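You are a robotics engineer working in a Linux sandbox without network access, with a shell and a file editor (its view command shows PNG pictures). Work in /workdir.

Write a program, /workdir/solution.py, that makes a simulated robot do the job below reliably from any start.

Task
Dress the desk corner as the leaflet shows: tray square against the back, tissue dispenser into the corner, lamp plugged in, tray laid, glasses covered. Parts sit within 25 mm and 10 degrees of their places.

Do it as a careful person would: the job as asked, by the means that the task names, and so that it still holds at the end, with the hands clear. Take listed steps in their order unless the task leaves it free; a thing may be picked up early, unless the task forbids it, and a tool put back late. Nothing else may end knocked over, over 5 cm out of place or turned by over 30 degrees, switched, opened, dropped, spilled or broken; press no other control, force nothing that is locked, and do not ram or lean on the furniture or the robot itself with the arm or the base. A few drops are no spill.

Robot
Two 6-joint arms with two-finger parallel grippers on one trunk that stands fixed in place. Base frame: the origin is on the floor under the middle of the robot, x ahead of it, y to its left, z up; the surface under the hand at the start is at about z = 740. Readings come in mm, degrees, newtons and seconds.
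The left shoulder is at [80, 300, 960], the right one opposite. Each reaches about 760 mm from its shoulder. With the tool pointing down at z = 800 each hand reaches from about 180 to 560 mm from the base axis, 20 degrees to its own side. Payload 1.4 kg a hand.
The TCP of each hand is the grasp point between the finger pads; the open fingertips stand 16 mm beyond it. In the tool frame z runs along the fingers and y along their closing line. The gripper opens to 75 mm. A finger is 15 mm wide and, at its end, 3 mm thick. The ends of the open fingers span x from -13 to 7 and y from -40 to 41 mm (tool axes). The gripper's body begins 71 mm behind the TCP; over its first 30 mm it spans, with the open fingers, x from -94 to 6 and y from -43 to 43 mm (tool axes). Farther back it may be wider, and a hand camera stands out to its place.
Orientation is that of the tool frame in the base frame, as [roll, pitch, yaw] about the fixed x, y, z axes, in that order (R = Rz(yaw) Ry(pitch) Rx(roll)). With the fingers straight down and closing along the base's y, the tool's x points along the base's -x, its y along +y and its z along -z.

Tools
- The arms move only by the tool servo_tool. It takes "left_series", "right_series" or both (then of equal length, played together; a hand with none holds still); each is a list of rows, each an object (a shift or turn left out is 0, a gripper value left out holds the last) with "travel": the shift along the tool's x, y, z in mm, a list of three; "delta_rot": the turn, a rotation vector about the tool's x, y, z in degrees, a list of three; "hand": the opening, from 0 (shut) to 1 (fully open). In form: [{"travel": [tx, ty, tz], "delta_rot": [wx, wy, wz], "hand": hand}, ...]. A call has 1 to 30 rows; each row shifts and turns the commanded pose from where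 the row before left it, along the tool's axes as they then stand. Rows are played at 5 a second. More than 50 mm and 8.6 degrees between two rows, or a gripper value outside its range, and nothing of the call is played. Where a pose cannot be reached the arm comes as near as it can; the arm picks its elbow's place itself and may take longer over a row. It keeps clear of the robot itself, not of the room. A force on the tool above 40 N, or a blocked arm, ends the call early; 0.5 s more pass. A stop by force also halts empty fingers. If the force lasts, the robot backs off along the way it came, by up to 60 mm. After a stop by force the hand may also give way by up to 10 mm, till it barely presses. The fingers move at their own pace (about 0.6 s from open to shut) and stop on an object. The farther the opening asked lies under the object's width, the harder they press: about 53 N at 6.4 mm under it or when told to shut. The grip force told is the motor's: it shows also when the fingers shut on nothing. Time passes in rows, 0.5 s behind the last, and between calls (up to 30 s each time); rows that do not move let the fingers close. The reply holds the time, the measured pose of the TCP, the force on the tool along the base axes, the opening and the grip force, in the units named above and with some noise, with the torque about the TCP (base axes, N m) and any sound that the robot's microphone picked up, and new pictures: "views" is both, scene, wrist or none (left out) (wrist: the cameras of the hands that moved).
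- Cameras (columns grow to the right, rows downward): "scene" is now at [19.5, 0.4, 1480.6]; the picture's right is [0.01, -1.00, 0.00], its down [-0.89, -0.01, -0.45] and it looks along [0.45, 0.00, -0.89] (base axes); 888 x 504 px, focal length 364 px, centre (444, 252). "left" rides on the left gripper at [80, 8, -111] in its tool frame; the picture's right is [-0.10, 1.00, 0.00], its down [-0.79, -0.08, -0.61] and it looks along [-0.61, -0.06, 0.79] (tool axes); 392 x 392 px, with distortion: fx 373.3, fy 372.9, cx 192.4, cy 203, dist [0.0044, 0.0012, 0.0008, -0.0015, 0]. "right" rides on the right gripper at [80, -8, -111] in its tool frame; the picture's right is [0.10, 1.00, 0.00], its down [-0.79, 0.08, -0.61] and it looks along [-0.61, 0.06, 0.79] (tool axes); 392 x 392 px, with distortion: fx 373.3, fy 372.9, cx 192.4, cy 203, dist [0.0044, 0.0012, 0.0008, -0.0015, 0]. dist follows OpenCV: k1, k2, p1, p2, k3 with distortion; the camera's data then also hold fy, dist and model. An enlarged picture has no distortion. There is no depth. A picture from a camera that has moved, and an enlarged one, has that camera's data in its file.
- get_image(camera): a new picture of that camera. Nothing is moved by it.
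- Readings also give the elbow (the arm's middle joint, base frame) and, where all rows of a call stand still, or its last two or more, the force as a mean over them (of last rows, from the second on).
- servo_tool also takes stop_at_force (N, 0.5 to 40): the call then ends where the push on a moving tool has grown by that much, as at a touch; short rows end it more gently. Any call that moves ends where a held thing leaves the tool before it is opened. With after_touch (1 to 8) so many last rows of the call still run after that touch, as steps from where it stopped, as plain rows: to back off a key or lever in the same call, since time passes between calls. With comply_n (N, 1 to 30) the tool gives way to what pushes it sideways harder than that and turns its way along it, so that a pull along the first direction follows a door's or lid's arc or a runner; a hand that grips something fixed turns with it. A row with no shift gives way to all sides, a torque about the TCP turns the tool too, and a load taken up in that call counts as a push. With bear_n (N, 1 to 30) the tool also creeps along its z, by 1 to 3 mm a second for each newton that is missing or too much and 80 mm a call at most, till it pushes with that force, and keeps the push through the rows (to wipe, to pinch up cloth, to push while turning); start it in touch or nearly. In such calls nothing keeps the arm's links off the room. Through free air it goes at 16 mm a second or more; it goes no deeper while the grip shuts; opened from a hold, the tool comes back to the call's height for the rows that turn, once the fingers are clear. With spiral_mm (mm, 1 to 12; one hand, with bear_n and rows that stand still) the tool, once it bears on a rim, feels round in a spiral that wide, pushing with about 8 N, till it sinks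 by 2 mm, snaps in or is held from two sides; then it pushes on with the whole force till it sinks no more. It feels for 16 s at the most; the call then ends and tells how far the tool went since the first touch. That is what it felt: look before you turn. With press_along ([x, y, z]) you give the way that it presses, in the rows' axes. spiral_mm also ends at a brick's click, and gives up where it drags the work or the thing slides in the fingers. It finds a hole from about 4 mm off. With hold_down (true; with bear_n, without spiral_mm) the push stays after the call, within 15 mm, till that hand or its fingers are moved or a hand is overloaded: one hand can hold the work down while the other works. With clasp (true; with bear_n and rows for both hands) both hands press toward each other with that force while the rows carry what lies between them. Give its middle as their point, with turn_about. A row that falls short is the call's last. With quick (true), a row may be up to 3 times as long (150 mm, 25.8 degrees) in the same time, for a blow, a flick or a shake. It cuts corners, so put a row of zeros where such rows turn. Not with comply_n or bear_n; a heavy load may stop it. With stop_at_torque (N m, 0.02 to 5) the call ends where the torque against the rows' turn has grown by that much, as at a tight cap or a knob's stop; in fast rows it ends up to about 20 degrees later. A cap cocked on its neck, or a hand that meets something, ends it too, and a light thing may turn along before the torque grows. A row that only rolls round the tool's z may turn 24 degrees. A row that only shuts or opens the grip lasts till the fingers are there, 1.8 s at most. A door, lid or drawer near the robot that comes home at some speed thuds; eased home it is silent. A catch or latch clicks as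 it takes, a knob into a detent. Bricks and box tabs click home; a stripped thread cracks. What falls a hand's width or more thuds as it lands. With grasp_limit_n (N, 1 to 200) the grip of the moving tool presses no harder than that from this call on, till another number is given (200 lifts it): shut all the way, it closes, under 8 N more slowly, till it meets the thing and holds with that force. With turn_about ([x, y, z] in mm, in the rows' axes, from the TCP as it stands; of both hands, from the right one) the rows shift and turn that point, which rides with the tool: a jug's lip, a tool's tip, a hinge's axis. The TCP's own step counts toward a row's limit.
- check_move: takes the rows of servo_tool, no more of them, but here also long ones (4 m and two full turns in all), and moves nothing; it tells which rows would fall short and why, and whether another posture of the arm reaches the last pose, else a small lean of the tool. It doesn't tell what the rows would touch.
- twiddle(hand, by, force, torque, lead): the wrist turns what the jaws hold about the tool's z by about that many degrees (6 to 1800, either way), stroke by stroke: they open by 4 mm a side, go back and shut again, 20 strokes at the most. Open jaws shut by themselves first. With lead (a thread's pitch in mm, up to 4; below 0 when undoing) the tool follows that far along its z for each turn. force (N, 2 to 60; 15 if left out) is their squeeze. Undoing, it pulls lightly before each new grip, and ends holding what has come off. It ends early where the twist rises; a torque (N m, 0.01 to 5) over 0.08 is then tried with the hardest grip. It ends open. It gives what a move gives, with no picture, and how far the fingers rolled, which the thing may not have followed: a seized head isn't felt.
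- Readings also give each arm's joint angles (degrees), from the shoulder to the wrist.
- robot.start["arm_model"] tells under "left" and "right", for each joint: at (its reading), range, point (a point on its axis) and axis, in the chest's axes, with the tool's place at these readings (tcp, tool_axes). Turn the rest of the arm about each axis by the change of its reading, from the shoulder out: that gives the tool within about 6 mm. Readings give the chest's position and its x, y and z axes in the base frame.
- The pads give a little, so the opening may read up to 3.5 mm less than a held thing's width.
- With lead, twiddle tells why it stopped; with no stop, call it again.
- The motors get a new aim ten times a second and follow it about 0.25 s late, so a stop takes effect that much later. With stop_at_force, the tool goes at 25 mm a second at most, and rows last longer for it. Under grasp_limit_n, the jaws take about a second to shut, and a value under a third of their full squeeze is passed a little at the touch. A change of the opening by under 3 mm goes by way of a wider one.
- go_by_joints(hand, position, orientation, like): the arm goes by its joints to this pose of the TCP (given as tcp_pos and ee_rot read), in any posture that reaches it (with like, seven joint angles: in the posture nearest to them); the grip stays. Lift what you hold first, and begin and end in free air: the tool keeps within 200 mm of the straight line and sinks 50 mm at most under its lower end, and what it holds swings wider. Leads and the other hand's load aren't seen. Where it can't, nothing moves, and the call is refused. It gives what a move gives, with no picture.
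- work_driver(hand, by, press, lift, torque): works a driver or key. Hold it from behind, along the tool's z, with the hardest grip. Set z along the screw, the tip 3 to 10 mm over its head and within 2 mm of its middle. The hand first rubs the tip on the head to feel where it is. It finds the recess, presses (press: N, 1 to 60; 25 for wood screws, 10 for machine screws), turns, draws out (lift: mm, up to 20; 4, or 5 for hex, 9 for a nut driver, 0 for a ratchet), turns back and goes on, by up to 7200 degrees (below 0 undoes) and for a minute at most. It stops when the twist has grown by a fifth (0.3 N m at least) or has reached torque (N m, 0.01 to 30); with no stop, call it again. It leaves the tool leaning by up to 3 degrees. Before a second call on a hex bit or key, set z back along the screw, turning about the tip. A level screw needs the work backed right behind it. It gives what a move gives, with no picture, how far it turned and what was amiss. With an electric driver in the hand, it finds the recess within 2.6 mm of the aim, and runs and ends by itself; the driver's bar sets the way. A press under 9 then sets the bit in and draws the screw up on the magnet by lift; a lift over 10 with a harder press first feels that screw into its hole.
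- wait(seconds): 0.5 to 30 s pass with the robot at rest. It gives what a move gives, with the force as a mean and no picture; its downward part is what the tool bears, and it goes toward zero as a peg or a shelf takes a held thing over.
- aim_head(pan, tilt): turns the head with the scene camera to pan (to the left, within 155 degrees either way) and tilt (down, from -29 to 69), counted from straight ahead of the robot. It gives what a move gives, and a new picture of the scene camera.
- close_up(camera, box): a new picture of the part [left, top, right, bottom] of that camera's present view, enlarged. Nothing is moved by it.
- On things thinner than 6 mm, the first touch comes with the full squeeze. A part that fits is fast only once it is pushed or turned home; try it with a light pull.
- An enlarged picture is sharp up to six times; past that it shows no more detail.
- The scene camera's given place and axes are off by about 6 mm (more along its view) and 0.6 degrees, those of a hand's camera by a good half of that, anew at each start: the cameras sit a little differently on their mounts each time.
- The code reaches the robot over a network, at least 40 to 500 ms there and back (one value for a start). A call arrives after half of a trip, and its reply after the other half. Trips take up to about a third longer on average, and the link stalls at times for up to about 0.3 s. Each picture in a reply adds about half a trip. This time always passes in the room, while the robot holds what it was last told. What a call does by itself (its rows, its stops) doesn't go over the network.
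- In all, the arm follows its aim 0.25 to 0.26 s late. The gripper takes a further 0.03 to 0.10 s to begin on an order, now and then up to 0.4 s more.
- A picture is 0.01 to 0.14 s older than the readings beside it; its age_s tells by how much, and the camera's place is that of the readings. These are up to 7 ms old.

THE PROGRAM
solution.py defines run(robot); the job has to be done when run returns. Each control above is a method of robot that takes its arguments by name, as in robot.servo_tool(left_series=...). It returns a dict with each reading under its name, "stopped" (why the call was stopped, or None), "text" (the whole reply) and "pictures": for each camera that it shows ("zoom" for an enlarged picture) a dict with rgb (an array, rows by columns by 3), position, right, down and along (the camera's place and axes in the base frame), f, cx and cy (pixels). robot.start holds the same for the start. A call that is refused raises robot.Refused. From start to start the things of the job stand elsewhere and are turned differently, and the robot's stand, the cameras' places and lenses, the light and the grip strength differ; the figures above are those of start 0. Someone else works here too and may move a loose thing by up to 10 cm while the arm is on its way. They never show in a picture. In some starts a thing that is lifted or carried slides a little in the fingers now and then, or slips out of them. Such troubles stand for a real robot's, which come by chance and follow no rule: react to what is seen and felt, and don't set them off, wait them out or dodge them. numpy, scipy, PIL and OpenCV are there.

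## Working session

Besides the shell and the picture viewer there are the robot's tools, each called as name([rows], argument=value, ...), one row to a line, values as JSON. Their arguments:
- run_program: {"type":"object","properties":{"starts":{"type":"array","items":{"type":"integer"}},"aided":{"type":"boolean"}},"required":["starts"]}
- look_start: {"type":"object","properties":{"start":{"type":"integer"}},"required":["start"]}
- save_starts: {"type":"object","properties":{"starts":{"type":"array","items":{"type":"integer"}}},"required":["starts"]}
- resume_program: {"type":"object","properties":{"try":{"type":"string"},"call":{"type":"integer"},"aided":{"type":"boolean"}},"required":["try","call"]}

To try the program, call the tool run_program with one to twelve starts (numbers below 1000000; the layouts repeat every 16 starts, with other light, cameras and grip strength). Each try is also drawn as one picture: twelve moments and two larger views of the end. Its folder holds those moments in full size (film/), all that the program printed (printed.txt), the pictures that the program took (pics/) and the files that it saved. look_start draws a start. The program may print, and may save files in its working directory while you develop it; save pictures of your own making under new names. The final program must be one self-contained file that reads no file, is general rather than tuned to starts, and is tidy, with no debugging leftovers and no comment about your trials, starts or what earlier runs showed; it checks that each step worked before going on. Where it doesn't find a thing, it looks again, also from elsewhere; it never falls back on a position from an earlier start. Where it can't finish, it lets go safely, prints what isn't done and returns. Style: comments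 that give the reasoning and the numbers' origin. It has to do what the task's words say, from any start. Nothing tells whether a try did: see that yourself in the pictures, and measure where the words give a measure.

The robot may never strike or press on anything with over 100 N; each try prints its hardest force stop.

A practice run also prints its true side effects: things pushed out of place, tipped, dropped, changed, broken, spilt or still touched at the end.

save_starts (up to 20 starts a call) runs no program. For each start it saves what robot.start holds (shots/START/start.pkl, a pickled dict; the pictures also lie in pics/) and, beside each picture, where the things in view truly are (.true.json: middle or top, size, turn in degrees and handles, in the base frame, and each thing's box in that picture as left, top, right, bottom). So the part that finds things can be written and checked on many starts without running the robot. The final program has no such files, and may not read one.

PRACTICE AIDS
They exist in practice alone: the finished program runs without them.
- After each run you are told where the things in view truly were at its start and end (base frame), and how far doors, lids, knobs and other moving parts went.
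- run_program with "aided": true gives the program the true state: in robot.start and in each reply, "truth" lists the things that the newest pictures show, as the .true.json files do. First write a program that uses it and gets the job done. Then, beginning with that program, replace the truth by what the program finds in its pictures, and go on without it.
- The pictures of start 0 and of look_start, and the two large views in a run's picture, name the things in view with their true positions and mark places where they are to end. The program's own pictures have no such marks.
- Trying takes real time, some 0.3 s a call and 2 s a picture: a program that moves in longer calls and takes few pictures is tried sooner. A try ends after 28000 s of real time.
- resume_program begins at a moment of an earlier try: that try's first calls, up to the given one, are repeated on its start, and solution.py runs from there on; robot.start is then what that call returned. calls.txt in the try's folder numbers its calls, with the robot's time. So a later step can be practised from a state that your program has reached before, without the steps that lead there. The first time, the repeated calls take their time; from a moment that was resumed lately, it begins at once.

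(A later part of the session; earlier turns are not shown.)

run_program(starts=[40,41,43,45,46,47,48,50,51,52,53,54], aided=true)

```text
start 40: the program ran to its end; ended at 1033 s after 435 calls; force stops 0; side effects: none; picture: runs/051_start40/film.png
truly, at the start (base frame, mm): guest tray middle [403.0, 30.0, 749.0], turned 83.0 degrees; tissue dispenser middle [363.0, 349.0, 769.0], turned -3.0 degrees; mini water bottle middle [540.0, -239.0, 808.0], turned -99.0 degrees; small tumbler middle [370.0, -202.0, 781.0], turned -115.0 degrees; glass cover middle [381.0, -328.0, 748.0], turned -81.0 degrees; mini water bottle middle [490.0, -321.0, 808.0], turned -152.0 degrees; small tumbler middle [549.0, -430.0, 781.0], turned -10.0 degrees; glass cover middle [399.0, -421.0, 748.0], turned -4.0 degrees; television handset middle [410.0, 529.0, 749.0], turned 65.0 degrees; plug-in lamp middle [241.0, 492.0, 771.0], turned -90.0 degrees
truly, at the end (base frame, mm): guest tray middle [426.0, 40.0, 749.0], turned 90.0 degrees; tissue dispenser middle [446.0, 375.0, 769.0], turned 0.0 degrees; mini water bottle middle [498.0, -64.0, 812.0], turned -99.0 degrees; small tumbler middle [380.0, -64.0, 785.0], turned -70.0 degrees; glass cover middle [383.0, 147.0, 820.0], turned -171.0 degrees; mini water bottle middle [497.0, 146.0, 812.0], turned -108.0 degrees; small tumbler middle [382.0, 146.0, 785.0], turned 64.0 degrees; glass cover middle [380.0, -64.0, 820.0], turned 71.0 degrees; television handset middle [410.0, 41.0, 753.0], turned -90.0 degrees; plug-in lamp middle [537.0, 40.0, 825.0], turned -91.0 degrees
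The desk corner is dressed.
calls 435 cpu 75

start 41: the program ran to its end; ended at 1011 s after 496 calls; force stops 0; side effects: none; picture: runs/051_start41/film.png
truly, at the start (base frame, mm): guest tray middle [328.0, 58.0, 749.0], turned 8.0 degrees; tissue dispenser middle [312.0, 349.0, 769.0], turned 38.0 degrees; mini water bottle middle [283.0, -262.0, 808.0], turned -1.0 degrees; small tumbler middle [365.0, -261.0, 781.0], turned 97.0 degrees; glass cover middle [300.0, -172.0, 748.0], turned -126.0 degrees; mini water bottle middle [408.0, -149.0, 808.0], turned 120.0 degrees; small tumbler middle [256.0, -397.0, 781.0], turned -66.0 degrees; glass cover middle [210.0, -306.0, 748.0], turned -177.0 degrees; television handset middle [431.0, 547.0, 749.0], turned 102.0 degrees; plug-in lamp middle [242.0, 578.0, 771.0], turned -108.0 degrees
truly, at the end (base frame, mm): guest tray middle [377.0, 89.0, 749.0], turned 90.0 degrees; tissue dispenser middle [396.0, 426.0, 769.0], turned 0.0 degrees; mini water bottle middle [447.0, -15.0, 812.0], turned -31.0 degrees; small tumbler middle [333.0, 199.0, 785.0], turned 142.0 degrees; glass cover middle [329.0, -16.0, 820.0], turned -96.0 degrees; mini water bottle middle [446.0, 194.0, 812.0], turned 150.0 degrees; small tumbler middle [329.0, -16.0, 785.0], turned 39.0 degrees; glass cover middle [332.0, 198.0, 820.0], turned 3.0 degrees; television handset middle [361.0, 91.0, 753.0], turned -90.0 degrees; plug-in lamp middle [488.0, 90.0, 825.0], turned -90.0 degrees
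The desk corner is dressed.
calls 496 cpu 89

start 43: the program ran to its end; ended at 1041 s after 456 calls; force stops 0; side effects: none; picture: runs/051_start43/film.png
truly, at the start (base frame, mm): guest tray middle [327.0, -9.0, 749.0], turned -97.0 degrees; tissue dispenser middle [384.0, 288.0, 769.0], turned 151.0 degrees; mini water bottle middle [451.0, -437.0, 808.0], turned 155.0 degrees; small tumbler middle [349.0, -280.0, 781.0], turned 135.0 degrees; glass cover middle [222.0, -265.0, 748.0], turned 8.0 degrees; mini water bottle middle [581.0, -150.0, 808.0], turned 110.0 degrees; small tumbler middle [355.0, -446.0, 781.0], turned -109.0 degrees; glass cover middle [259.0, -374.0, 748.0], turned 153.0 degrees; television handset middle [463.0, 493.0, 749.0], turned 76.0 degrees; plug-in lamp middle [219.0, 463.0, 771.0], turned -116.0 degrees
truly, at the end (base frame, mm): guest tray middle [376.0, -19.0, 749.0], turned -90.0 degrees; tissue dispenser middle [394.0, 326.0, 769.0], turned -180.0 degrees; mini water bottle middle [449.0, 96.0, 812.0], turned -160.0 degrees; small tumbler middle [332.0, 96.0, 785.0], turned -165.0 degrees; glass cover middle [329.0, -117.0, 820.0], turned 23.0 degrees; mini water bottle middle [449.0, -114.0, 812.0], turned 140.0 degrees; small tumbler middle [329.0, -117.0, 785.0], turned -19.0 degrees; glass cover middle [332.0, 95.0, 820.0], turned -42.0 degrees; television handset middle [362.0, -9.0, 753.0], turned -90.0 degrees; plug-in lamp middle [488.0, -11.0, 825.0], turned -89.0 degrees
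The desk corner is dressed.
calls 456 cpu 73

start 45: the program ran to its end; ended at 641 s after 286 calls; force stops 0; side effects: none; picture: runs/051_start45/film.png
truly, at the start (base frame, mm): guest tray middle [327.0, 69.0, 749.0], turned -95.0 degrees; tissue dispenser middle [368.0, 365.0, 769.0], turned -12.0 degrees; mini water bottle middle [426.0, -165.0, 808.0], turned -67.0 degrees; small tumbler middle [291.0, -353.0, 781.0], turned 57.0 degrees; glass cover middle [253.0, -173.0, 748.0], turned 26.0 degrees; mini water bottle middle [393.0, -256.0, 808.0], turned 119.0 degrees; small tumbler middle [486.0, -249.0, 781.0], turned -92.0 degrees; glass cover middle [225.0, -264.0, 748.0], turned -90.0 degrees; television handset middle [577.0, 601.0, 749.0], turned -169.0 degrees; plug-in lamp middle [355.0, 612.0, 771.0], turned -89.0 degrees; leaflet middle [692.0, -260.0, 873.0], turned -82.0 degrees
truly, at the end (base frame, mm): guest tray middle [375.0, 81.0, 749.0], turned -91.0 degrees; tissue dispenser middle [395.0, 426.0, 769.0], turned 0.0 degrees; mini water bottle middle [449.0, 195.0, 812.0], turned -37.0 degrees; small tumbler middle [291.0, -353.0, 781.0], turned 57.0 degrees; glass cover middle [253.0, -173.0, 748.0], turned 26.0 degrees; mini water bottle middle [447.0, -16.0, 812.0], turned 104.0 degrees; small tumbler middle [486.0, -249.0, 781.0], turned -92.0 degrees; glass cover middle [225.0, -264.0, 748.0], turned -90.0 degrees; television handset middle [575.0, 505.0, 749.0], turned -169.0 degrees; plug-in lamp middle [487.0, 90.0, 825.0], turned -91.0 degrees
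the remote is not where it was
no way was found to bring the remote
no way was found to bring the remote
no way was found to bring the remote
no way was found to bring the remote
no way was found to bring the remote
no way was found to bring the remote
no way was found to bring the remote
no way was found to bring the remote
no way was found to bring the remote
Not done: the remote, the left tumbler, the right tumbler, the left cover, the right cover
calls 286 cpu 65

start 46: the program ran to its end; ended at 891 s after 458 calls; force stops 0; side effects: none; picture: runs/051_start46/film.png
truly, at the start (base frame, mm): guest tray middle [347.0, -18.0, 749.0], turned -97.0 degrees; tissue dispenser middle [381.0, 260.0, 769.0], turned 6.0 degrees; mini water bottle middle [495.0, -464.0, 808.0], turned -78.0 degrees; small tumbler middle [430.0, -274.0, 781.0], turned 136.0 degrees; glass cover middle [238.0, -294.0, 748.0], turned -61.0 degrees; mini water bottle middle [398.0, -464.0, 808.0], turned -66.0 degrees; small tumbler middle [275.0, -543.0, 781.0], turned -47.0 degrees; glass cover middle [338.0, -352.0, 748.0], turned -75.0 degrees; television handset middle [462.0, 454.0, 749.0], turned -160.0 degrees; plug-in lamp middle [202.0, 417.0, 771.0], turned -106.0 degrees; leaflet middle [669.0, -390.0, 873.0], turned -88.0 degrees
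truly, at the end (base frame, mm): guest tray middle [376.0, -60.0, 749.0], turned -90.0 degrees; tissue dispenser middle [396.0, 276.0, 769.0], turned 0.0 degrees; mini water bottle middle [448.0, -163.0, 812.0], turned -48.0 degrees; small tumbler middle [328.0, -167.0, 785.0], turned 163.0 degrees; glass cover middle [327.0, -167.0, 820.0], turned 43.0 degrees; mini water bottle middle [445.0, 46.0, 812.0], turned -7.0 degrees; small tumbler middle [330.0, 47.0, 785.0], turned 73.0 degrees; glass cover middle [329.0, 47.0, 820.0], turned -44.0 degrees; television handset middle [358.0, -57.0, 753.0], turned -90.0 degrees; plug-in lamp middle [488.0, -60.0, 825.0], turned -89.0 degrees
the right arm stopped: stopped in row 7 (right hand): the held thing left the tool; the commanded pose is now the measured one
the tumbler is not where it was
The desk corner is dressed.
calls 458 cpu 73

start 47: the program ran to its end; ended at 2016 s after 714 calls; force stops 0; side effects: none; picture: runs/051_start47/film.png
truly, at the start (base frame, mm): guest tray middle [441.0, 1.0, 749.0], turned 91.0 degrees; tissue dispenser middle [428.0, 278.0, 769.0], turned -176.0 degrees; mini water bottle middle [541.0, -280.0, 808.0], turned -20.0 degrees; small tumbler middle [404.0, -518.0, 781.0], turned -113.0 degrees; glass cover middle [351.0, -252.0, 748.0], turned -92.0 degrees; mini water bottle middle [449.0, -408.0, 808.0], turned -8.0 degrees; small tumbler middle [443.0, -266.0, 781.0], turned -171.0 degrees; glass cover middle [322.0, -333.0, 748.0], turned 4.0 degrees; television handset middle [512.0, 483.0, 749.0], turned -109.0 degrees; plug-in lamp middle [330.0, 453.0, 771.0], turned -91.0 degrees
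truly, at the end (base frame, mm): guest tray middle [476.0, -6.0, 749.0], turned 90.0 degrees; tissue dispenser middle [496.0, 326.0, 769.0], turned 180.0 degrees; mini water bottle middle [546.0, -114.0, 812.0], turned -35.0 degrees; small tumbler middle [395.0, -426.0, 766.0], turned -19.0 degrees; glass cover middle [351.0, -252.0, 748.0], turned -92.0 degrees; mini water bottle middle [546.0, 95.0, 812.0], turned 54.0 degrees; small tumbler middle [433.0, 93.0, 785.0], turned -81.0 degrees; glass cover middle [322.0, -333.0, 748.0], turned 4.0 degrees; television handset middle [454.0, -9.0, 753.0], turned -90.0 degrees; plug-in lamp middle [588.0, -10.0, 825.0], turned -90.0 degrees
the right arm stopped: stopped in row 22 (right hand): the held thing left the tool; the commanded pose is now the measured one
the right tumbler can't be found
the right tumbler can't be found
the right tumbler can't be found
the right tumbler can't be found
the right tumbler can't be found
the right tumbler can't be found
the right tumbler can't be found
the right tumbler can't be found
the right tumbler can't be found
the right tumbler can't be found
Not done: the right tumbler, the left cover, the right cover
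calls 714 cpu 265

start 48: the program ran to its end; ended at 1105 s after 469 calls; force stops 0; side effects: none; picture: runs/051_start48/film.png
truly, at the start (base frame, mm): guest tray middle [341.0, -30.0, 749.0], turned -98.0 degrees; tissue dispenser middle [357.0, 266.0, 769.0], turned -20.0 degrees; mini water bottle middle [403.0, -491.0, 808.0], turned 53.0 degrees; small tumbler middle [394.0, -308.0, 781.0], turned 101.0 degrees; glass cover middle [225.0, -278.0, 748.0], turned 73.0 degrees; mini water bottle middle [516.0, -370.0, 808.0], turned 84.0 degrees; small tumbler middle [257.0, -481.0, 781.0], turned -46.0 degrees; glass cover middle [234.0, -375.0, 748.0], turned 99.0 degrees; television handset middle [337.0, 576.0, 749.0], turned 86.0 degrees; plug-in lamp middle [289.0, 449.0, 771.0], turned -121.0 degrees
truly, at the end (base frame, mm): guest tray middle [376.0, -4.0, 749.0], turned -90.0 degrees; tissue dispenser middle [396.0, 326.0, 769.0], turned 0.0 degrees; mini water bottle middle [449.0, 98.0, 812.0], turned 113.0 degrees; small tumbler middle [330.0, 95.0, 785.0], turned 176.0 degrees; glass cover middle [331.0, -117.0, 820.0], turned 149.0 degrees; mini water bottle middle [447.0, -114.0, 812.0], turned 81.0 degrees; small tumbler middle [330.0, -115.0, 785.0], turned 73.0 degrees; glass cover middle [329.0, 96.0, 820.0], turned -64.0 degrees; television handset middle [360.0, -8.0, 753.0], turned -90.0 degrees; plug-in lamp middle [488.0, -10.0, 825.0], turned -91.0 degrees
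the tissue dispenser is not where it was
the left arm stopped: stopped in row 13 (left hand): the held thing left the tool; the commanded pose is now the measured one
The desk corner is dressed.
calls 469 cpu 81

start 50: the program ran to its end; ended at 867 s after 415 calls; force stops 0; side effects: none; picture: runs/051_start50/film.png
truly, at the start (base frame, mm): guest tray middle [475.0, -84.0, 749.0], turned -90.0 degrees; tissue dispenser middle [414.0, 235.0, 769.0], turned -4.0 degrees; mini water bottle middle [505.0, -332.0, 808.0], turned -167.0 degrees; small tumbler middle [605.0, -335.0, 781.0], turned 15.0 degrees; glass cover middle [341.0, -356.0, 748.0], turned -116.0 degrees; mini water bottle middle [527.0, -410.0, 808.0], turned 176.0 degrees; small tumbler middle [416.0, -456.0, 781.0], turned 76.0 degrees; glass cover middle [321.0, -480.0, 748.0], turned -172.0 degrees; television handset middle [421.0, 514.0, 749.0], turned -59.0 degrees; plug-in lamp middle [421.0, 354.0, 771.0], turned -92.0 degrees
truly, at the end (base frame, mm): guest tray middle [476.0, -60.0, 749.0], turned -90.0 degrees; tissue dispenser middle [494.0, 275.0, 769.0], turned 0.0 degrees; mini water bottle middle [547.0, 45.0, 812.0], turned -106.0 degrees; small tumbler middle [431.0, -164.0, 785.0], turned -31.0 degrees; glass cover middle [431.0, 44.0, 820.0], turned -55.0 degrees; mini water bottle middle [548.0, -165.0, 812.0], turned -170.0 degrees; small tumbler middle [431.0, 45.0, 785.0], turned 165.0 degrees; glass cover middle [431.0, -163.0, 820.0], turned -126.0 degrees; television handset middle [455.0, -57.0, 753.0], turned -90.0 degrees; plug-in lamp middle [587.0, -60.0, 825.0], turned -90.0 degrees
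The desk corner is dressed.
calls 415 cpu 75

start 51: the program ran to its end; ended at 830 s after 390 calls; force stops 0; side effects: none; picture: runs/051_start51/film.png
truly, at the start (base frame, mm): guest tray middle [391.0, -9.0, 749.0], turned -95.0 degrees; tissue dispenser middle [359.0, 296.0, 769.0], turned -31.0 degrees; mini water bottle middle [421.0, -245.0, 808.0], turned -174.0 degrees; small tumbler middle [377.0, -492.0, 781.0], turned 132.0 degrees; glass cover middle [281.0, -263.0, 748.0], turned 105.0 degrees; mini water bottle middle [504.0, -350.0, 808.0], turned -107.0 degrees; small tumbler middle [384.0, -408.0, 781.0], turned -176.0 degrees; glass cover middle [291.0, -394.0, 748.0], turned -94.0 degrees; television handset middle [419.0, 492.0, 749.0], turned -49.0 degrees; plug-in lamp middle [279.0, 452.0, 771.0], turned -105.0 degrees
truly, at the end (base frame, mm): guest tray middle [426.0, -8.0, 749.0], turned -90.0 degrees; tissue dispenser middle [446.0, 326.0, 769.0], turned 0.0 degrees; mini water bottle middle [498.0, -116.0, 812.0], turned -174.0 degrees; small tumbler middle [380.0, 94.0, 785.0], turned -108.0 degrees; glass cover middle [378.0, -116.0, 820.0], turned 104.0 degrees; mini water bottle middle [498.0, 98.0, 812.0], turned -62.0 degrees; small tumbler middle [379.0, -116.0, 785.0], turned -146.0 degrees; glass cover middle [379.0, 94.0, 820.0], turned -124.0 degrees; television handset middle [410.0, -10.0, 753.0], turned -90.0 degrees; plug-in lamp middle [537.0, -10.0, 825.0], turned -90.0 degrees
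The desk corner is dressed.
calls 390 cpu 66

start 52: the program ran to its end; ended at 959 s after 419 calls; force stops 0; side effects: none; picture: runs/051_start52/film.png
truly, at the start (base frame, mm): guest tray middle [369.0, 161.0, 749.0], turned -88.0 degrees; tissue dispenser middle [274.0, 507.0, 769.0], turned 172.0 degrees; mini water bottle middle [308.0, -186.0, 808.0], turned 62.0 degrees; small tumbler middle [509.0, -61.0, 781.0], turned -14.0 degrees; glass cover middle [241.0, -72.0, 748.0], turned -87.0 degrees; mini water bottle middle [503.0, -201.0, 808.0], turned -132.0 degrees; small tumbler middle [409.0, -125.0, 781.0], turned -47.0 degrees; glass cover middle [209.0, -188.0, 748.0], turned -4.0 degrees; leaflet middle [691.0, -192.0, 873.0], turned -93.0 degrees
truly, at the end (base frame, mm): guest tray middle [374.0, 187.0, 749.0], turned -91.0 degrees; tissue dispenser middle [396.0, 526.0, 769.0], turned 180.0 degrees; mini water bottle middle [447.0, 295.0, 812.0], turned 122.0 degrees; small tumbler middle [332.0, 85.0, 785.0], turned -28.0 degrees; glass cover middle [332.0, 291.0, 820.0], turned 16.0 degrees; mini water bottle middle [449.0, 87.0, 812.0], turned -116.0 degrees; small tumbler middle [333.0, 292.0, 785.0], turned -4.0 degrees; glass cover middle [331.0, 84.0, 820.0], turned 130.0 degrees; television handset middle [361.0, 190.0, 753.0], turned -90.0 degrees; plug-in lamp middle [488.0, 190.0, 825.0], turned -91.0 degrees
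The desk corner is dressed.
calls 419 cpu 82

start 53: the program ran to its end; ended at 1082 s after 465 calls; force stops 0; side effects: none; picture: runs/051_start53/film.png
truly, at the start (base frame, mm): guest tray middle [388.0, -51.0, 749.0], turned -3.0 degrees; tissue dispenser middle [415.0, 240.0, 769.0], turned 168.0 degrees; mini water bottle middle [425.0, -257.0, 808.0], turned 17.0 degrees; small tumbler middle [353.0, -365.0, 781.0], turned -23.0 degrees; glass cover middle [305.0, -270.0, 748.0], turned -161.0 degrees; mini water bottle middle [535.0, -365.0, 808.0], turned -100.0 degrees; small tumbler middle [537.0, -462.0, 781.0], turned 3.0 degrees; glass cover middle [262.0, -389.0, 748.0], turned 87.0 degrees; television handset middle [490.0, 545.0, 749.0], turned -117.0 degrees; plug-in lamp middle [352.0, 396.0, 771.0], turned -67.0 degrees
truly, at the end (base frame, mm): guest tray middle [426.0, -11.0, 749.0], turned -90.0 degrees; tissue dispenser middle [446.0, 326.0, 769.0], turned 180.0 degrees; mini water bottle middle [498.0, 94.0, 812.0], turned 47.0 degrees; small tumbler middle [379.0, 93.0, 785.0], turned 53.0 degrees; glass cover middle [380.0, -117.0, 820.0], turned -147.0 degrees; mini water bottle middle [497.0, -114.0, 812.0], turned -85.0 degrees; small tumbler middle [380.0, -117.0, 785.0], turned 48.0 degrees; glass cover middle [379.0, 92.0, 820.0], turned 58.0 degrees; television handset middle [411.0, -11.0, 753.0], turned -90.0 degrees; plug-in lamp middle [537.0, -10.0, 825.0], turned -89.0 degrees
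the tumbler is not where it was
The desk corner is dressed.
calls 465 cpu 76

start 54: the program ran to its end; ended at 919 s after 458 calls; force stops 0; side effects: none; picture: runs/051_start54/film.png
truly, at the start (base frame, mm): guest tray middle [491.0, -58.0, 749.0], turned -104.0 degrees; tissue dispenser middle [500.0, 226.0, 769.0], turned -11.0 degrees; mini water bottle middle [533.0, -463.0, 808.0], turned 178.0 degrees; small tumbler middle [525.0, -297.0, 781.0], turned -76.0 degrees; glass cover middle [395.0, -378.0, 748.0], turned -109.0 degrees; mini water bottle middle [623.0, -414.0, 808.0], turned 161.0 degrees; small tumbler middle [514.0, -386.0, 781.0], turned -178.0 degrees; glass cover middle [512.0, -545.0, 748.0], turned 72.0 degrees; television handset middle [520.0, 469.0, 749.0], turned 127.0 degrees; plug-in lamp middle [383.0, 421.0, 771.0], turned -100.0 degrees
truly, at the end (base frame, mm): guest tray middle [527.0, -60.0, 749.0], turned -90.0 degrees; tissue dispenser middle [546.0, 276.0, 769.0], turned 0.0 degrees; mini water bottle middle [597.0, 46.0, 812.0], turned -107.0 degrees; small tumbler middle [481.0, 46.0, 785.0], turned -76.0 degrees; glass cover middle [481.0, 45.0, 820.0], turned 147.0 degrees; mini water bottle middle [598.0, -165.0, 812.0], turned -169.0 degrees; small tumbler middle [479.0, -166.0, 785.0], turned -148.0 degrees; glass cover middle [479.0, -165.0, 820.0], turned 117.0 degrees; television handset middle [508.0, -60.0, 753.0], turned -90.0 degrees; plug-in lamp middle [638.0, -59.0, 825.0], turned -91.0 degrees
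The desk corner is dressed.
calls 458 cpu 80
```

```bash
cd /workdir; grep -B9 -A6 "left the tool" runs/051_start47/dev.txt | cut -c1-260 | head -30; for r in 051_start46 051_start48 037_start33; do echo $r; grep -B5 -A5 "REPLY.*left the tool" runs/$r/dev.txt | cut -c1-220; done; cat src/e_arm.py
```

```text
#246 g048 l [455. -11. 796.] d [-0.5  0.7  0.7] [-0.   0.3 -0.1] n143 sh0.90 u1.5 *rem:0.6/0.7/0.9X(6,-2,-0,0d tilt1) des:0.7/1.0/0.1 bot:1.0/1.0/0.1(-0,-2,1) bot:0.8/1.0/0.1(0,-3,1) lam:-0.0/0.8/0.7(-1,-2,-0,-0d tilt91)
#249 DEV put remote [-1.  -0.8 -0.1 -0.1  0.1 -0.1]
#253 g049 l [376. -12. 828.] d [-0.2  0.3 -0.3] [-0.   0.2  0. ] n325 sh0.85 u1.0 des:0.6/0.9/0.6 tra:0.1/0.7/0.2(-3,-2,-0,0d) bot:0.9/1.0/0.1(-0,-2,1) bot:0.0/1.0/0.0(0,-3,1) lam:0.9/0.9/0.7(-1,-2,-0,-1d tilt91) rem:0.8/0.7/1.0(2,-3,1,0d)
#260 s050 tra(-3,-2,-0,-0d) tis(-1,-2,-0,-0d) bot(-0,-2,1) bot(0,-3,1) lam(-1,-2,-0,-0d tilt91) cov(0,-2,1) cov(-1,-3,1) rem(0,-3,1,0d) tum(0,-3,-0) tum(-0,-3,-0)
#260 DEV move right tumbler 0.3 [429.9  93.  744.1] True 4
#263 g051 r [ 347. -487.  882.] d [0.8 0.8 0.2] [-0.1  0.2 -0.1] n56 sh1.00 u0.4 tum:0.9/1.0/1.0(0,-3,-0)
#265 g052 r [ 373. -502.  843.] d [ 0.3 -0.1 -0.3] [-0.1  0.1  0. ] n56 sh1.00 u0.7 tum:0.9/1.0/1.0(1,-3,-0)
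#268 DEV took tumbler 52.1 [ 0.7  0.2 -0.2]
#270 g053 r [ 404. -520.  841.] d [0. 0. 0.] [-0. -0. -0.]  *tum:0.6/0.5/0.8X(0,-3,32)
#271 REPLY servo_tool stopped in row 22 (right hand): the held thing left the tool; the commanded pose is now the measured one
#271 the right arm stopped: stopped in row 22 (right hand): the held thing left the tool; the commanded pose is now the measured one
#280 seek 1 0.2s
#280 s054 tra(-3,-2,-0,0d) tis(-1,-2,-0,-0d) bot(-0,-2,1) bot(0,-3,1) lam(-0,-2,-0,-0d tilt91) cov(0,-2,1) cov(-1,-3,1) rem(0,-3,1,0d) tumMISSING tum(-0,-2,-0)
#283 g055 r [ 459. -300.  950.] d [-0.3  0.1 -0.6] [ 0.  -0.2  0. ] n295 sh0.85 u0.9 tra:1.0/0.9/0.4(-1,-2,-0,0d) cov:1.0/0.9/1.0(-1,-3,1) cov:1.0/0.8/0.7(-0,-3,1) rem:0.8/0.8/0.7(-1,-3,1,0d) tum:1.0/0.9/1.0(-0,-2,-0)
#283 seek 1 0.1s
#285 g056 r [ 278. -378.  950.] d [-0.9 -0.2  0.8] [-0.3  0.2 -0.1] n463 sh0.93 u1.9 des:0.8/0.6/0.0X tra:1.0/1.0/0.4(-2,-1,-0,0d) bot:0.0/1.0/0.0(-0,-2,1) bot:0.8/1.0/1.0(-0,-3,1) lam:0.9/0.9/0.5(-0,-2,-0,-0d tilt91) cov:1.0/1.0/1.0(-0,-3,1) cov:1.0/1.0/1.0(-
#285 seek 2 0.2s
051_start46
#202 s039 tra(3,0,-0,-0d) tis(-0,0,-0,-0d) bot(0,-0,0) bot(1,-1,0) lam(1,-1,-1,0d tilt90) cov(0,0,1) cov(0,-0,1) rem(1,1,1,0d) tum(0,0,-0) tum(1,-0,-0)
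#202 DEV move right bottle 0.7 [446.6  45.  743.9] True 4
#205 g040 r [ 341. -432.  907.] d [-1.6 -0.1 -1.1] [-0.4 -0.3  0.2] n170 sh0.96 u1.6 bot:0.8/1.0/1.0(-0,-0,0) bot:0.7/0.9/0.9(1,-1,0)
#207 g041 r [ 367. -448.  866.] d [0.4 1.1 0.3] [-0.1 -0.   0. ] n158 sh0.96 u1.1 bot:0.2/0.9/1.0(-0,-1,0) bot:0.4/1.0/0.8(1,-2,1)
#212 DEV took bottle 48.1 [1.6 1.  0.8]
#213 REPLY servo_tool stopped in row 7 (right hand): the held thing left the tool; the commanded pose is now the measured one
#213 the right arm stopped: stopped in row 7 (right hand): the held thing left the tool; the commanded pose is now the measured one
#222 seek 1 0.1s bot?(1,-1,0)
#222 s042 tra(3,0,-0,-0d) tis(-0,0,-0,-0d) bot(1,-1,0) bot(1,-1,0) lam(1,-1,-1,0d tilt90) cov(0,0,1) cov(0,-0,1) rem(1,1,1,0d) tum(0,0,-0) tum(1,-0,-0)
#222 DEV move right bottle 0.7 [446.6  45.  743.9] True 5
#225 g043 r [ 329. -425.  894.] d [-0.1 -0.3  0.5] [-0.1 -0.2  0.1] n155 sh0.95 u1.1 bot:0.5/1.0/1.0(0,-0,1) bot:0.3/0.9/0.9(1,-1,0)
051_start48
#249 DEV move left remote 9.5 [361.9  -9.7 743.9] True 105
#253 g049 l [340. 575. 851.] d [-0.1 -0.5 -2.6] [-0.1 -0.1 -0. ] n86 sh0.87 u1.9 rem:1.0/0.9/1.0(-0,1,0,0d)
#255 g050 l [356. 575. 802.] d [0.6 0.7 0.1] [ 0.  0. -0.] n69 sh0.91 u1.2 rem:0.9/0.9/0.7(1,-0,0,0d)
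#260 DEV took remote 41.4 [-2.3 -0.3  4.3]
#262 g051 l [372. 574. 794.] d [ 0.  -0.   0.1] [-0.  -0.   0.1]  *rem:0.6/0.9/0.7(1,-0,2,0d)
#263 REPLY servo_tool stopped in row 13 (left hand): the held thing left the tool; the commanded pose is now the measured one
#263 the left arm stopped: stopped in row 13 (left hand): the held thing left the tool; the commanded pose is now the measured one
#273 seek 1 0.2s rem?(1,0,0,-0d)
#273 s052 tra(4,1,-0,-0d) tis(0,0,-0,-0d) bot(1,1,0) bot(1,-0,0) lam(0,1,-0,0d tilt91) cov(1,-0,1) cov(1,0,1) rem(1,0,0,-0d) tum(0,0,-0) tum(0,-1,-0)
#273 DEV move left remote 9.4 [330.6 555.3 740. ] False 40
#276 g053 l [338. 557. 858.] d [-0.1 -0.5 -1.5] [ 0.  -0.1  0. ] n70 sh0.96 u1.4 rem:1.0/1.0/0.8(0,1,0,-0d)
037_start33
#185 s036 tra(7,0,-0,-0d) tis(0,-0,-0,0d) bot(0,-0,1) bot(-0,-0,0) lam(0,-1,-0,-0d tilt90) cov(-0,-0,1) cov(0,-0,1) rem- tum(0,-0,-0) tum(0,0,-0)
#185 DEV move left bottle 1.2 [446.4 194.9 743.9] True 6
#189 g037 l [ 412. -145.  896.] d [-1.9  1.3 -0.6] [-0.2 -0.2 -0.1] n190 sh0.85 u2.1 bot:0.0/0.8/1.0(0,0,1) bot:-0.5/0.9/0.8(-1,-0,0) tum:0.8/1.0/0.2(0,-0,-0) tum:0.6/0.9/0.8(0,-0,-0)
#191 g038 l [ 432. -178.  860.] d [-1.   0.2  0.1] [ 0.   0.  -0.1] n160 sh0.81 u1.4 bot:-0.4/0.8/1.0(-0,0,1) bot:-0.1/0.9/0.1(-1,-0,0) tum:0.7/0.6/0.7(0,-1,-0)
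#194 DEV took bottle 48.1 [-0.6  0.7  0.3]
#195 REPLY servo_tool stopped in row 8 (left hand): the held thing left the tool; the commanded pose is now the measured one
#195 the left arm stopped: stopped in row 8 (left hand): the held thing left the tool; the commanded pose is now the measured one
#205 s039 tra(3,0,-0,-0d) tis(0,-0,-0,0d) bot(-0,0,0) bot(-0,-0,0) lam(0,-1,-0,-0d tilt90) cov(0,-0,1) cov(0,-0,1) rem- tum(0,0,-0) tum(0,0,-0)
#205 DEV move right bottle 1.2 [446.4 194.9 743.9] True 6
#209 g040 r [ 375. -236.  891.] d [ 0.2 -0.7  0.8] [ 0.1 -0.4  0.1] n135 sh0.78 u1.9 des:0.0/0.2/0.0X bot:0.6/0.9/1.0(0,0,1) bot:0.4/0.9/0.7(-0,-0,0) tum:1.0/0.9/0.2(0,0,-0)
#211 g041 r [ 412. -223.  857.] d [-0.1  0.2  1.1] [0. 0. 0.] n104 sh0.72 u1.4 des:0.0/0.1/0.0X bot:-0.3/0.8/1.0(-0,-0,1)


# ---------------------------------------------------------------------------
# Moving an arm, and knowing where its hand truly is
# ---------------------------------------------------------------------------
PARKED = np.array([120, -10, 95, 80, 0, 0]) * DEG  # beside the trunk, out of the scene camera's sight
BRISK, STEADY, GENTLE = 32.0, 16.0, 5.0  # mean mm a row; the fastest rows are half as long again


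def finger_outline(width):
    """The fingers' edges as the hand camera sees them, in the tool frame."""
    def part(a, b, side, inward, count, start, end):
        a, b = [(np.array(p) + (0, width / 2, 0)) * (1, side, 1) for p in (a, b)]
        return line(a + (b - a) * start, a + (b - a) * end, inward, DARK, count)

    tip, knee, heel = (6.35, 2.6, 14.6), (6.55, 7.35, -12.6), (6.7, 24, -52.5)
    parts = []
    for side in (-1, 1):
        parts += [part(tip, knee, side, (0, -side, 0), 12, 0.1, 0.9),
                  part(knee, heel, side, (0, -side, 0), 16, 0.1, 0.6)]
        if width > 20:
            parts.append(part((-11.2, -0.4, 7.2), (-51.6, 2.5, -36.7), side, (0, side, 0), 12, 0.2, 0.9))
    return np.vstack(parts)


def finger_screens(width):
    """Hulls, in the tool frame, of what the hand hides from its own camera."""
    hulls = [Hull.around(grid((-90, 7), (-70, 70), (-66, -100)))]
    end = [(9, -1.5, 18), (9, 5, 18), (-13, -1.5, 12), (9, 10, -12), (-35, -1.5, -12), (9, -1.5, -12)]
    root = [(9, -1.5, -10), (9, 9, -10), (-34, -1.5, -10), (9, 28, -52), (9, 28, -70), (-85, 0, -70), (9, 0, -70)]
    return hulls + [Hull.around((np.array(points) + (0, width / 2, 0)) * (1, side, 1))
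                    for points in (end, root) for side in (-1, 1)]


class Arm:
    def __init__(self, robot, side):
        self.robot, self.side = robot, side
        self.parked = PARKED * (SIDES[side], 1, 1, 1, 1, 1)
        self.errors, self.covariance = np.zeros(len(ERROR_TERMS) + 1), np.eye(len(ERROR_TERMS) + 1)
        self.held, self.grasp = None, None
        self.hold, self.first_hold = None, None  # the held thing's pose in the tool frame: now, and as taken
        self.load, self.mishaps = NO_LOAD, Counter()  # mishaps: how often each grasp has gone wrong
        self.q, self.mount = None, None  # mount: the camera's pose in the tool frame
        self.read(robot.start)
        self.aim = self.reading  # the commanded pose, from which the next rows count

    # -- where the hand is --------------------------------------------------
    def read(self, reply):
        T = shift(*reply[self.side + "_tcp_pos"])
        T[:3, :3] = Rotation.from_euler("xyz", reply[self.side + "_ee_rot"], degrees=True).as_matrix()
        self.width, self.told = reply[self.side + "_grip_width"], reply.get("text", "")
        if self.held and "snap" in self.told:
            self.held.snapped = True
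        before, self.reading, self.q = self.q, T, joints_for(self.side, T)[0]
        if before is not None:  # the local error terms fade over some 60 degrees of joint travel
            keep = np.r_[np.ones(len(self.errors) - 6), np.full(6, math.exp(-norm(self.q - before) / (60 * DEG)))]
            self.errors = self.errors * keep
            self.covariance = self.covariance * np.outer(keep, keep) + np.diag(1 - keep ** 2)
        self.carry_along()

    def carry_along(self):
        if self.held:
            T = self.T @ self.hold
            if not self.held.lifted:  # it stays flat on the desk, however the hand tilts
                pinch = apply(inv(self.hold), PINCH)
                T = standing(*apply(T, pinch)[:2], DESK_Z, yaw_of(T)) @ shift(*-pinch[:2])
            self.held.T = T

    def forget_load(self):
        self.held.lose()
        self.held = None

    def error(self, q):
        rates, sag = error_rates(self.side, q, self.load)
        return twist(rates @ self.errors + sag)

    @property
    def T(self):
        """The tool's true pose."""
        return self.reading @ self.error(self.q)

    @property
    def is_parked(self):
        return np.abs(self.q - self.parked).max() < 5 * DEG

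    def postures(self, T, rounds=1):
        """Joint readings that truly bring the tool to T, and the angle left to the limits."""
        q, slack = joints_for(self.side, T)
        for _ in range(rounds):
            q, slack = joints_for(self.side, T @ inv(self.error(q)))
        return q, slack

    def guess(self):
        rates = error_rates(self.side, self.q, self.load)[0]
        return Guess(self.T, np.linalg.cholesky(rates @ self.covariance @ rates.T))

    def learn(self, guess):
        """Kalman update of the error terms from a fitted guess of the present pose."""
        gain = self.covariance @ error_rates(self.side, self.q, self.load)[0].T @ inv(guess.root).T
        self.errors = self.errors + gain @ guess.u
        self.covariance = self.covariance - gain @ (np.eye(6) - guess.covariance) @ gain.T
        self.carry_along()

    def loosen_foot(self, spread):
        """Allow for a desk that is believed to be this far from where it is: mm along x and y, and a turn."""
        self.covariance[FOOT_TERMS, FOOT_TERMS] += (spread / FOOT_SIZES) ** 2

    @property
    def foot_error(self):
        """The level part of the foot's error, as a pose that carries the base frame."""
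        x, y, yaw = self.errors[FOOT_TERMS] * FOOT_SIZES
        foot = link_frames(self.side, self.q)[0]
        return foot @ standing(x, y, 0, yaw) @ inv(foot)

    @foot_error.setter
    def foot_error(self, T):
        foot = link_frames(self.side, self.q)[0]
        self.errors[FOOT_TERMS] = twist_of(inv(foot) @ T @ foot)[[0, 1, 5]] / FOOT_SIZES

    def view(self):
        view = View(self.send(self.aim[None], views="wrist")["pictures"][self.side])
        if self.mount is None:
            self.mount = inv(self.reading) @ view.T
        view.T = self.T @ self.mount
        view.screens = [hull.at(inv(self.mount)) for hull in finger_screens(self.width)]
        return view

    def calibrate_mount(self):
        """Find the camera's place on the hand from the fingers' outlines at three openings."""
        root = np.diag([2.4, 1.6, 4.6] + [0.2 * DEG] * 3)  # the mounts' scatter, in the camera's axes
        for width in (OPEN, 35, 0):
            self.grip(width)
            view = self.view()
            view.screens = []
            gap = self.width if width else -2.1  # shut pads are pressed in
            mount, fingers = Guess(self.mount, root), Guess(np.eye(4), np.zeros(6), lambda _: finger_outline(gap))
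            fit_outlines([view], [mount], [fingers], (18, 12, 8, 5, 3, 2.5))
            if fingers.share > 0.5:
                self.mount, root = mount.T, root @ np.linalg.cholesky(mount.covariance)
        self.grip(OPEN)

    def clearance(self, q, width, solids, loaded=False):
        """For each posture, the least gap from the arm, and its load, to the solids and to the robot."""
        frames = link_frames(self.side, q)
        tool, hand = frames[6] @ self.error(q), hand_balls(self.side, width)
        parts = [(tool, hand)] + [(tool @ inv(frames[6]) @ frames[k], balls) for k, balls in LINK_BALLS.items()]
        centres = np.concatenate([apply(T, balls[:, :3]) for T, balls in parts], 1)
        radii = np.concatenate([balls[:, 3] for _, balls in parts])
        # The fingers have to come near the desk top, the rest should not.
        above = (centres[..., 2] - radii)[:, 2 * len(FINGER_BALLS):].min(1) - DESK_Z - Tray.FLOOR
        # The servo keeps the hand off the robot by its readings, so both poses have to be clear.
        found = [above, gaps(solids + ROBOT_PARTS[self.side], centres, radii),
                 gaps(SERVO_GUARDS[self.side], apply(frames[6], hand[:, :3]), hand[:, 3]) - 2]
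        if loaded and self.held:
            found.append(gaps(solids + ROBOT_PARTS[self.side], apply(tool @ self.hold, self.held.skin), 0))
        return np.min(found, axis=0)

    # -- moving -------------------------------------------------------------
    def send(self, poses, width=None, **options):
        """Play one row for each commanded pose; returns the last reply."""
        steps = twist_of(inv(np.concatenate([self.aim[None], poses[:-1]])) @ poses)
        rows = [{"travel": step[:3].tolist(), "delta_rot": (step[3:] / DEG).tolist()} for step in steps]
        if width is not None:
            rows[0]["hand"] = float(np.clip(width / OPEN, 0, 1))
        for first in range(0, len(rows), 30):
            reply = self.robot.servo_tool(**{self.side + "_series": rows[first:first + 30]}, **options)
            self.read(reply)
            self.aim = poses[first:first + 30][-1]
            # A row that falls short also ends the call, but only the text says so.
            if reply["stopped"] or "out of reach" in self.told:
                self.aim = self.reading
                raise Trouble(f"the {self.side} arm stopped: {reply['stopped'] or 'out of reach'}")
            if self.held and not self.grasp.fits(self.width):
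                raise Trouble(f"the {self.held.name} slipped out of the fingers")
        return reply

    def grip(self, width, force=200):
        self.send(np.array([self.aim] * (1 if force == 200 else 4)), width, grasp_limit_n=force)

    def lag(self):
        """How far each joint stays behind its command through friction (measured in small steps)."""
        shoulder = abs(gravity_torques(link_frames(self.side, self.q))[1])
        return np.array([0.17, 0.17 + 0.03 * shoulder, 0.17, 0.13, 0.2, 0.15]) * DEG

    def command(self, q):
        """The command that holds these postures against the load, were there no friction."""
        return q - load_torques(link_frames(self.side, q), self.load) / STIFFNESS

    def follow(self, q, pace, width=None, **options):
        """Move along closely spaced postures, easing in and out."""
        lag, poses = self.lag(), tool_at(self.side, q)
        extra = joints_for(self.side, self.aim)[0] - self.command(self.q)
        lead = np.clip(extra, -lag, lag)
        # What the command had beyond friction fades out, so that a change of load comes softly.
        fading = 1 + int(np.abs(extra - lead).max() / (1.5 * DEG))
        steps = twist_of(inv(poses[:-1]) @ poses[1:])
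        # A row may shift 50 mm and turn 8.6 degrees, so a degree counts as 7 mm.
        way = np.r_[0, np.cumsum(np.maximum(norm(steps[:, :3]), 7 * norm(steps[:, 3:]) / DEG) + 1e-6)]
        t = np.linspace(0, 1, math.ceil(way[-1] / pace) + fading + 1)[1:]
        t = t - 0.3 * np.sin(2 * math.pi * t) / (2 * math.pi) * (1 if pace == BRISK else 2)
        rows = np.stack([np.interp(t * way[-1], way, angles) for angles in q.T], 1)
        commands = self.command(rows) + np.outer(np.maximum(1 - np.arange(1, len(t) + 1) / fading, 0), extra - lead)
        for command, step in zip(commands, np.diff(np.vstack([self.q, rows]), axis=0)):
            lead = np.clip(lead + 4 * step, -lag, lag)  # each joint is led by its lag in the way that it goes
            command += lead
        commands = np.clip(commands, JOINT_LOW - 0.7 * SPARE, JOINT_HIGH + 0.7 * SPARE)
        self.send(tool_at(self.side, np.vstack([commands, commands[-1]])), width, **options)

    def line(self, T):
        """Postures along the straight way from here to the true pose T."""
        q, slack = self.postures(between(self.T, T, 12), 2)
        if slack[1:].min() < -2 * SPARE or np.abs(np.diff(q, axis=0)).max() > 30 * DEG:
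            raise Trouble(f"the {self.side} arm can't go straight there")
        return q

    def reach(self, T, pace=STEADY, width=None, **options):
        self.follow(self.line(T), pace, width, **options)

    def carry(self, place, pace=GENTLE, push=None, point=None):
        """Move the load straight to this pose; it bears its weight, or pushes with a force at a point of it.

        The joints are so soft that a command beyond a surface would skid along it.  So the command
        stays at the surface, and each joint is led by just the angle that yields the force.
        """
        force = self.held.weight * UP if push is None else push
        self.load = -force, apply(self.hold, self.held.skin.mean(0) if point is None else point)
        self.reach(place @ inv(self.hold), pace)

    def relax(self):
        T, self.load = self.T, NO_LOAD
        self.reach(T)

    def settle(self, T, tolerance=1.0, tries=3):
        """Nudge the joints till the tool is within tolerance of the true pose T."""
        if norm(twist_of(inv(self.T) @ T)[3:]) > 2 * DEG:
            self.reach(T, GENTLE)
        for _ in range(tries):
            if norm(self.T[:3, 3] - T[:3, 3]) < tolerance:
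                break
            wanted, command = self.postures(T, 2)[0], joints_for(self.side, self.aim)[0]
            way, extra = np.sign(wanted - self.q), command - self.command(self.q)
            # A joint that goes on keeps the lead that it has; one that turns back first crosses its friction.
            led = self.command(wanted) + way * np.clip(way * extra, self.lag() * 0.8, 2.5 * DEG)
            command = np.where(np.abs(wanted - self.q) > 0.04 * DEG, led, command)
            self.send(tool_at(self.side, np.array([command] * 2)))

    def reset_aim(self, q):
        """Command a posture in absolute terms, which rids the rows' origin of any drift."""
        T = tool_at(self.side, q)
        angles = Rotation.from_matrix(T[:3, :3]).as_euler("xyz", degrees=True)
        self.read(self.robot.go_by_joints(hand=self.side, position=T[:3, 3].tolist(), orientation=angles.tolist()))
        self.aim = T
```

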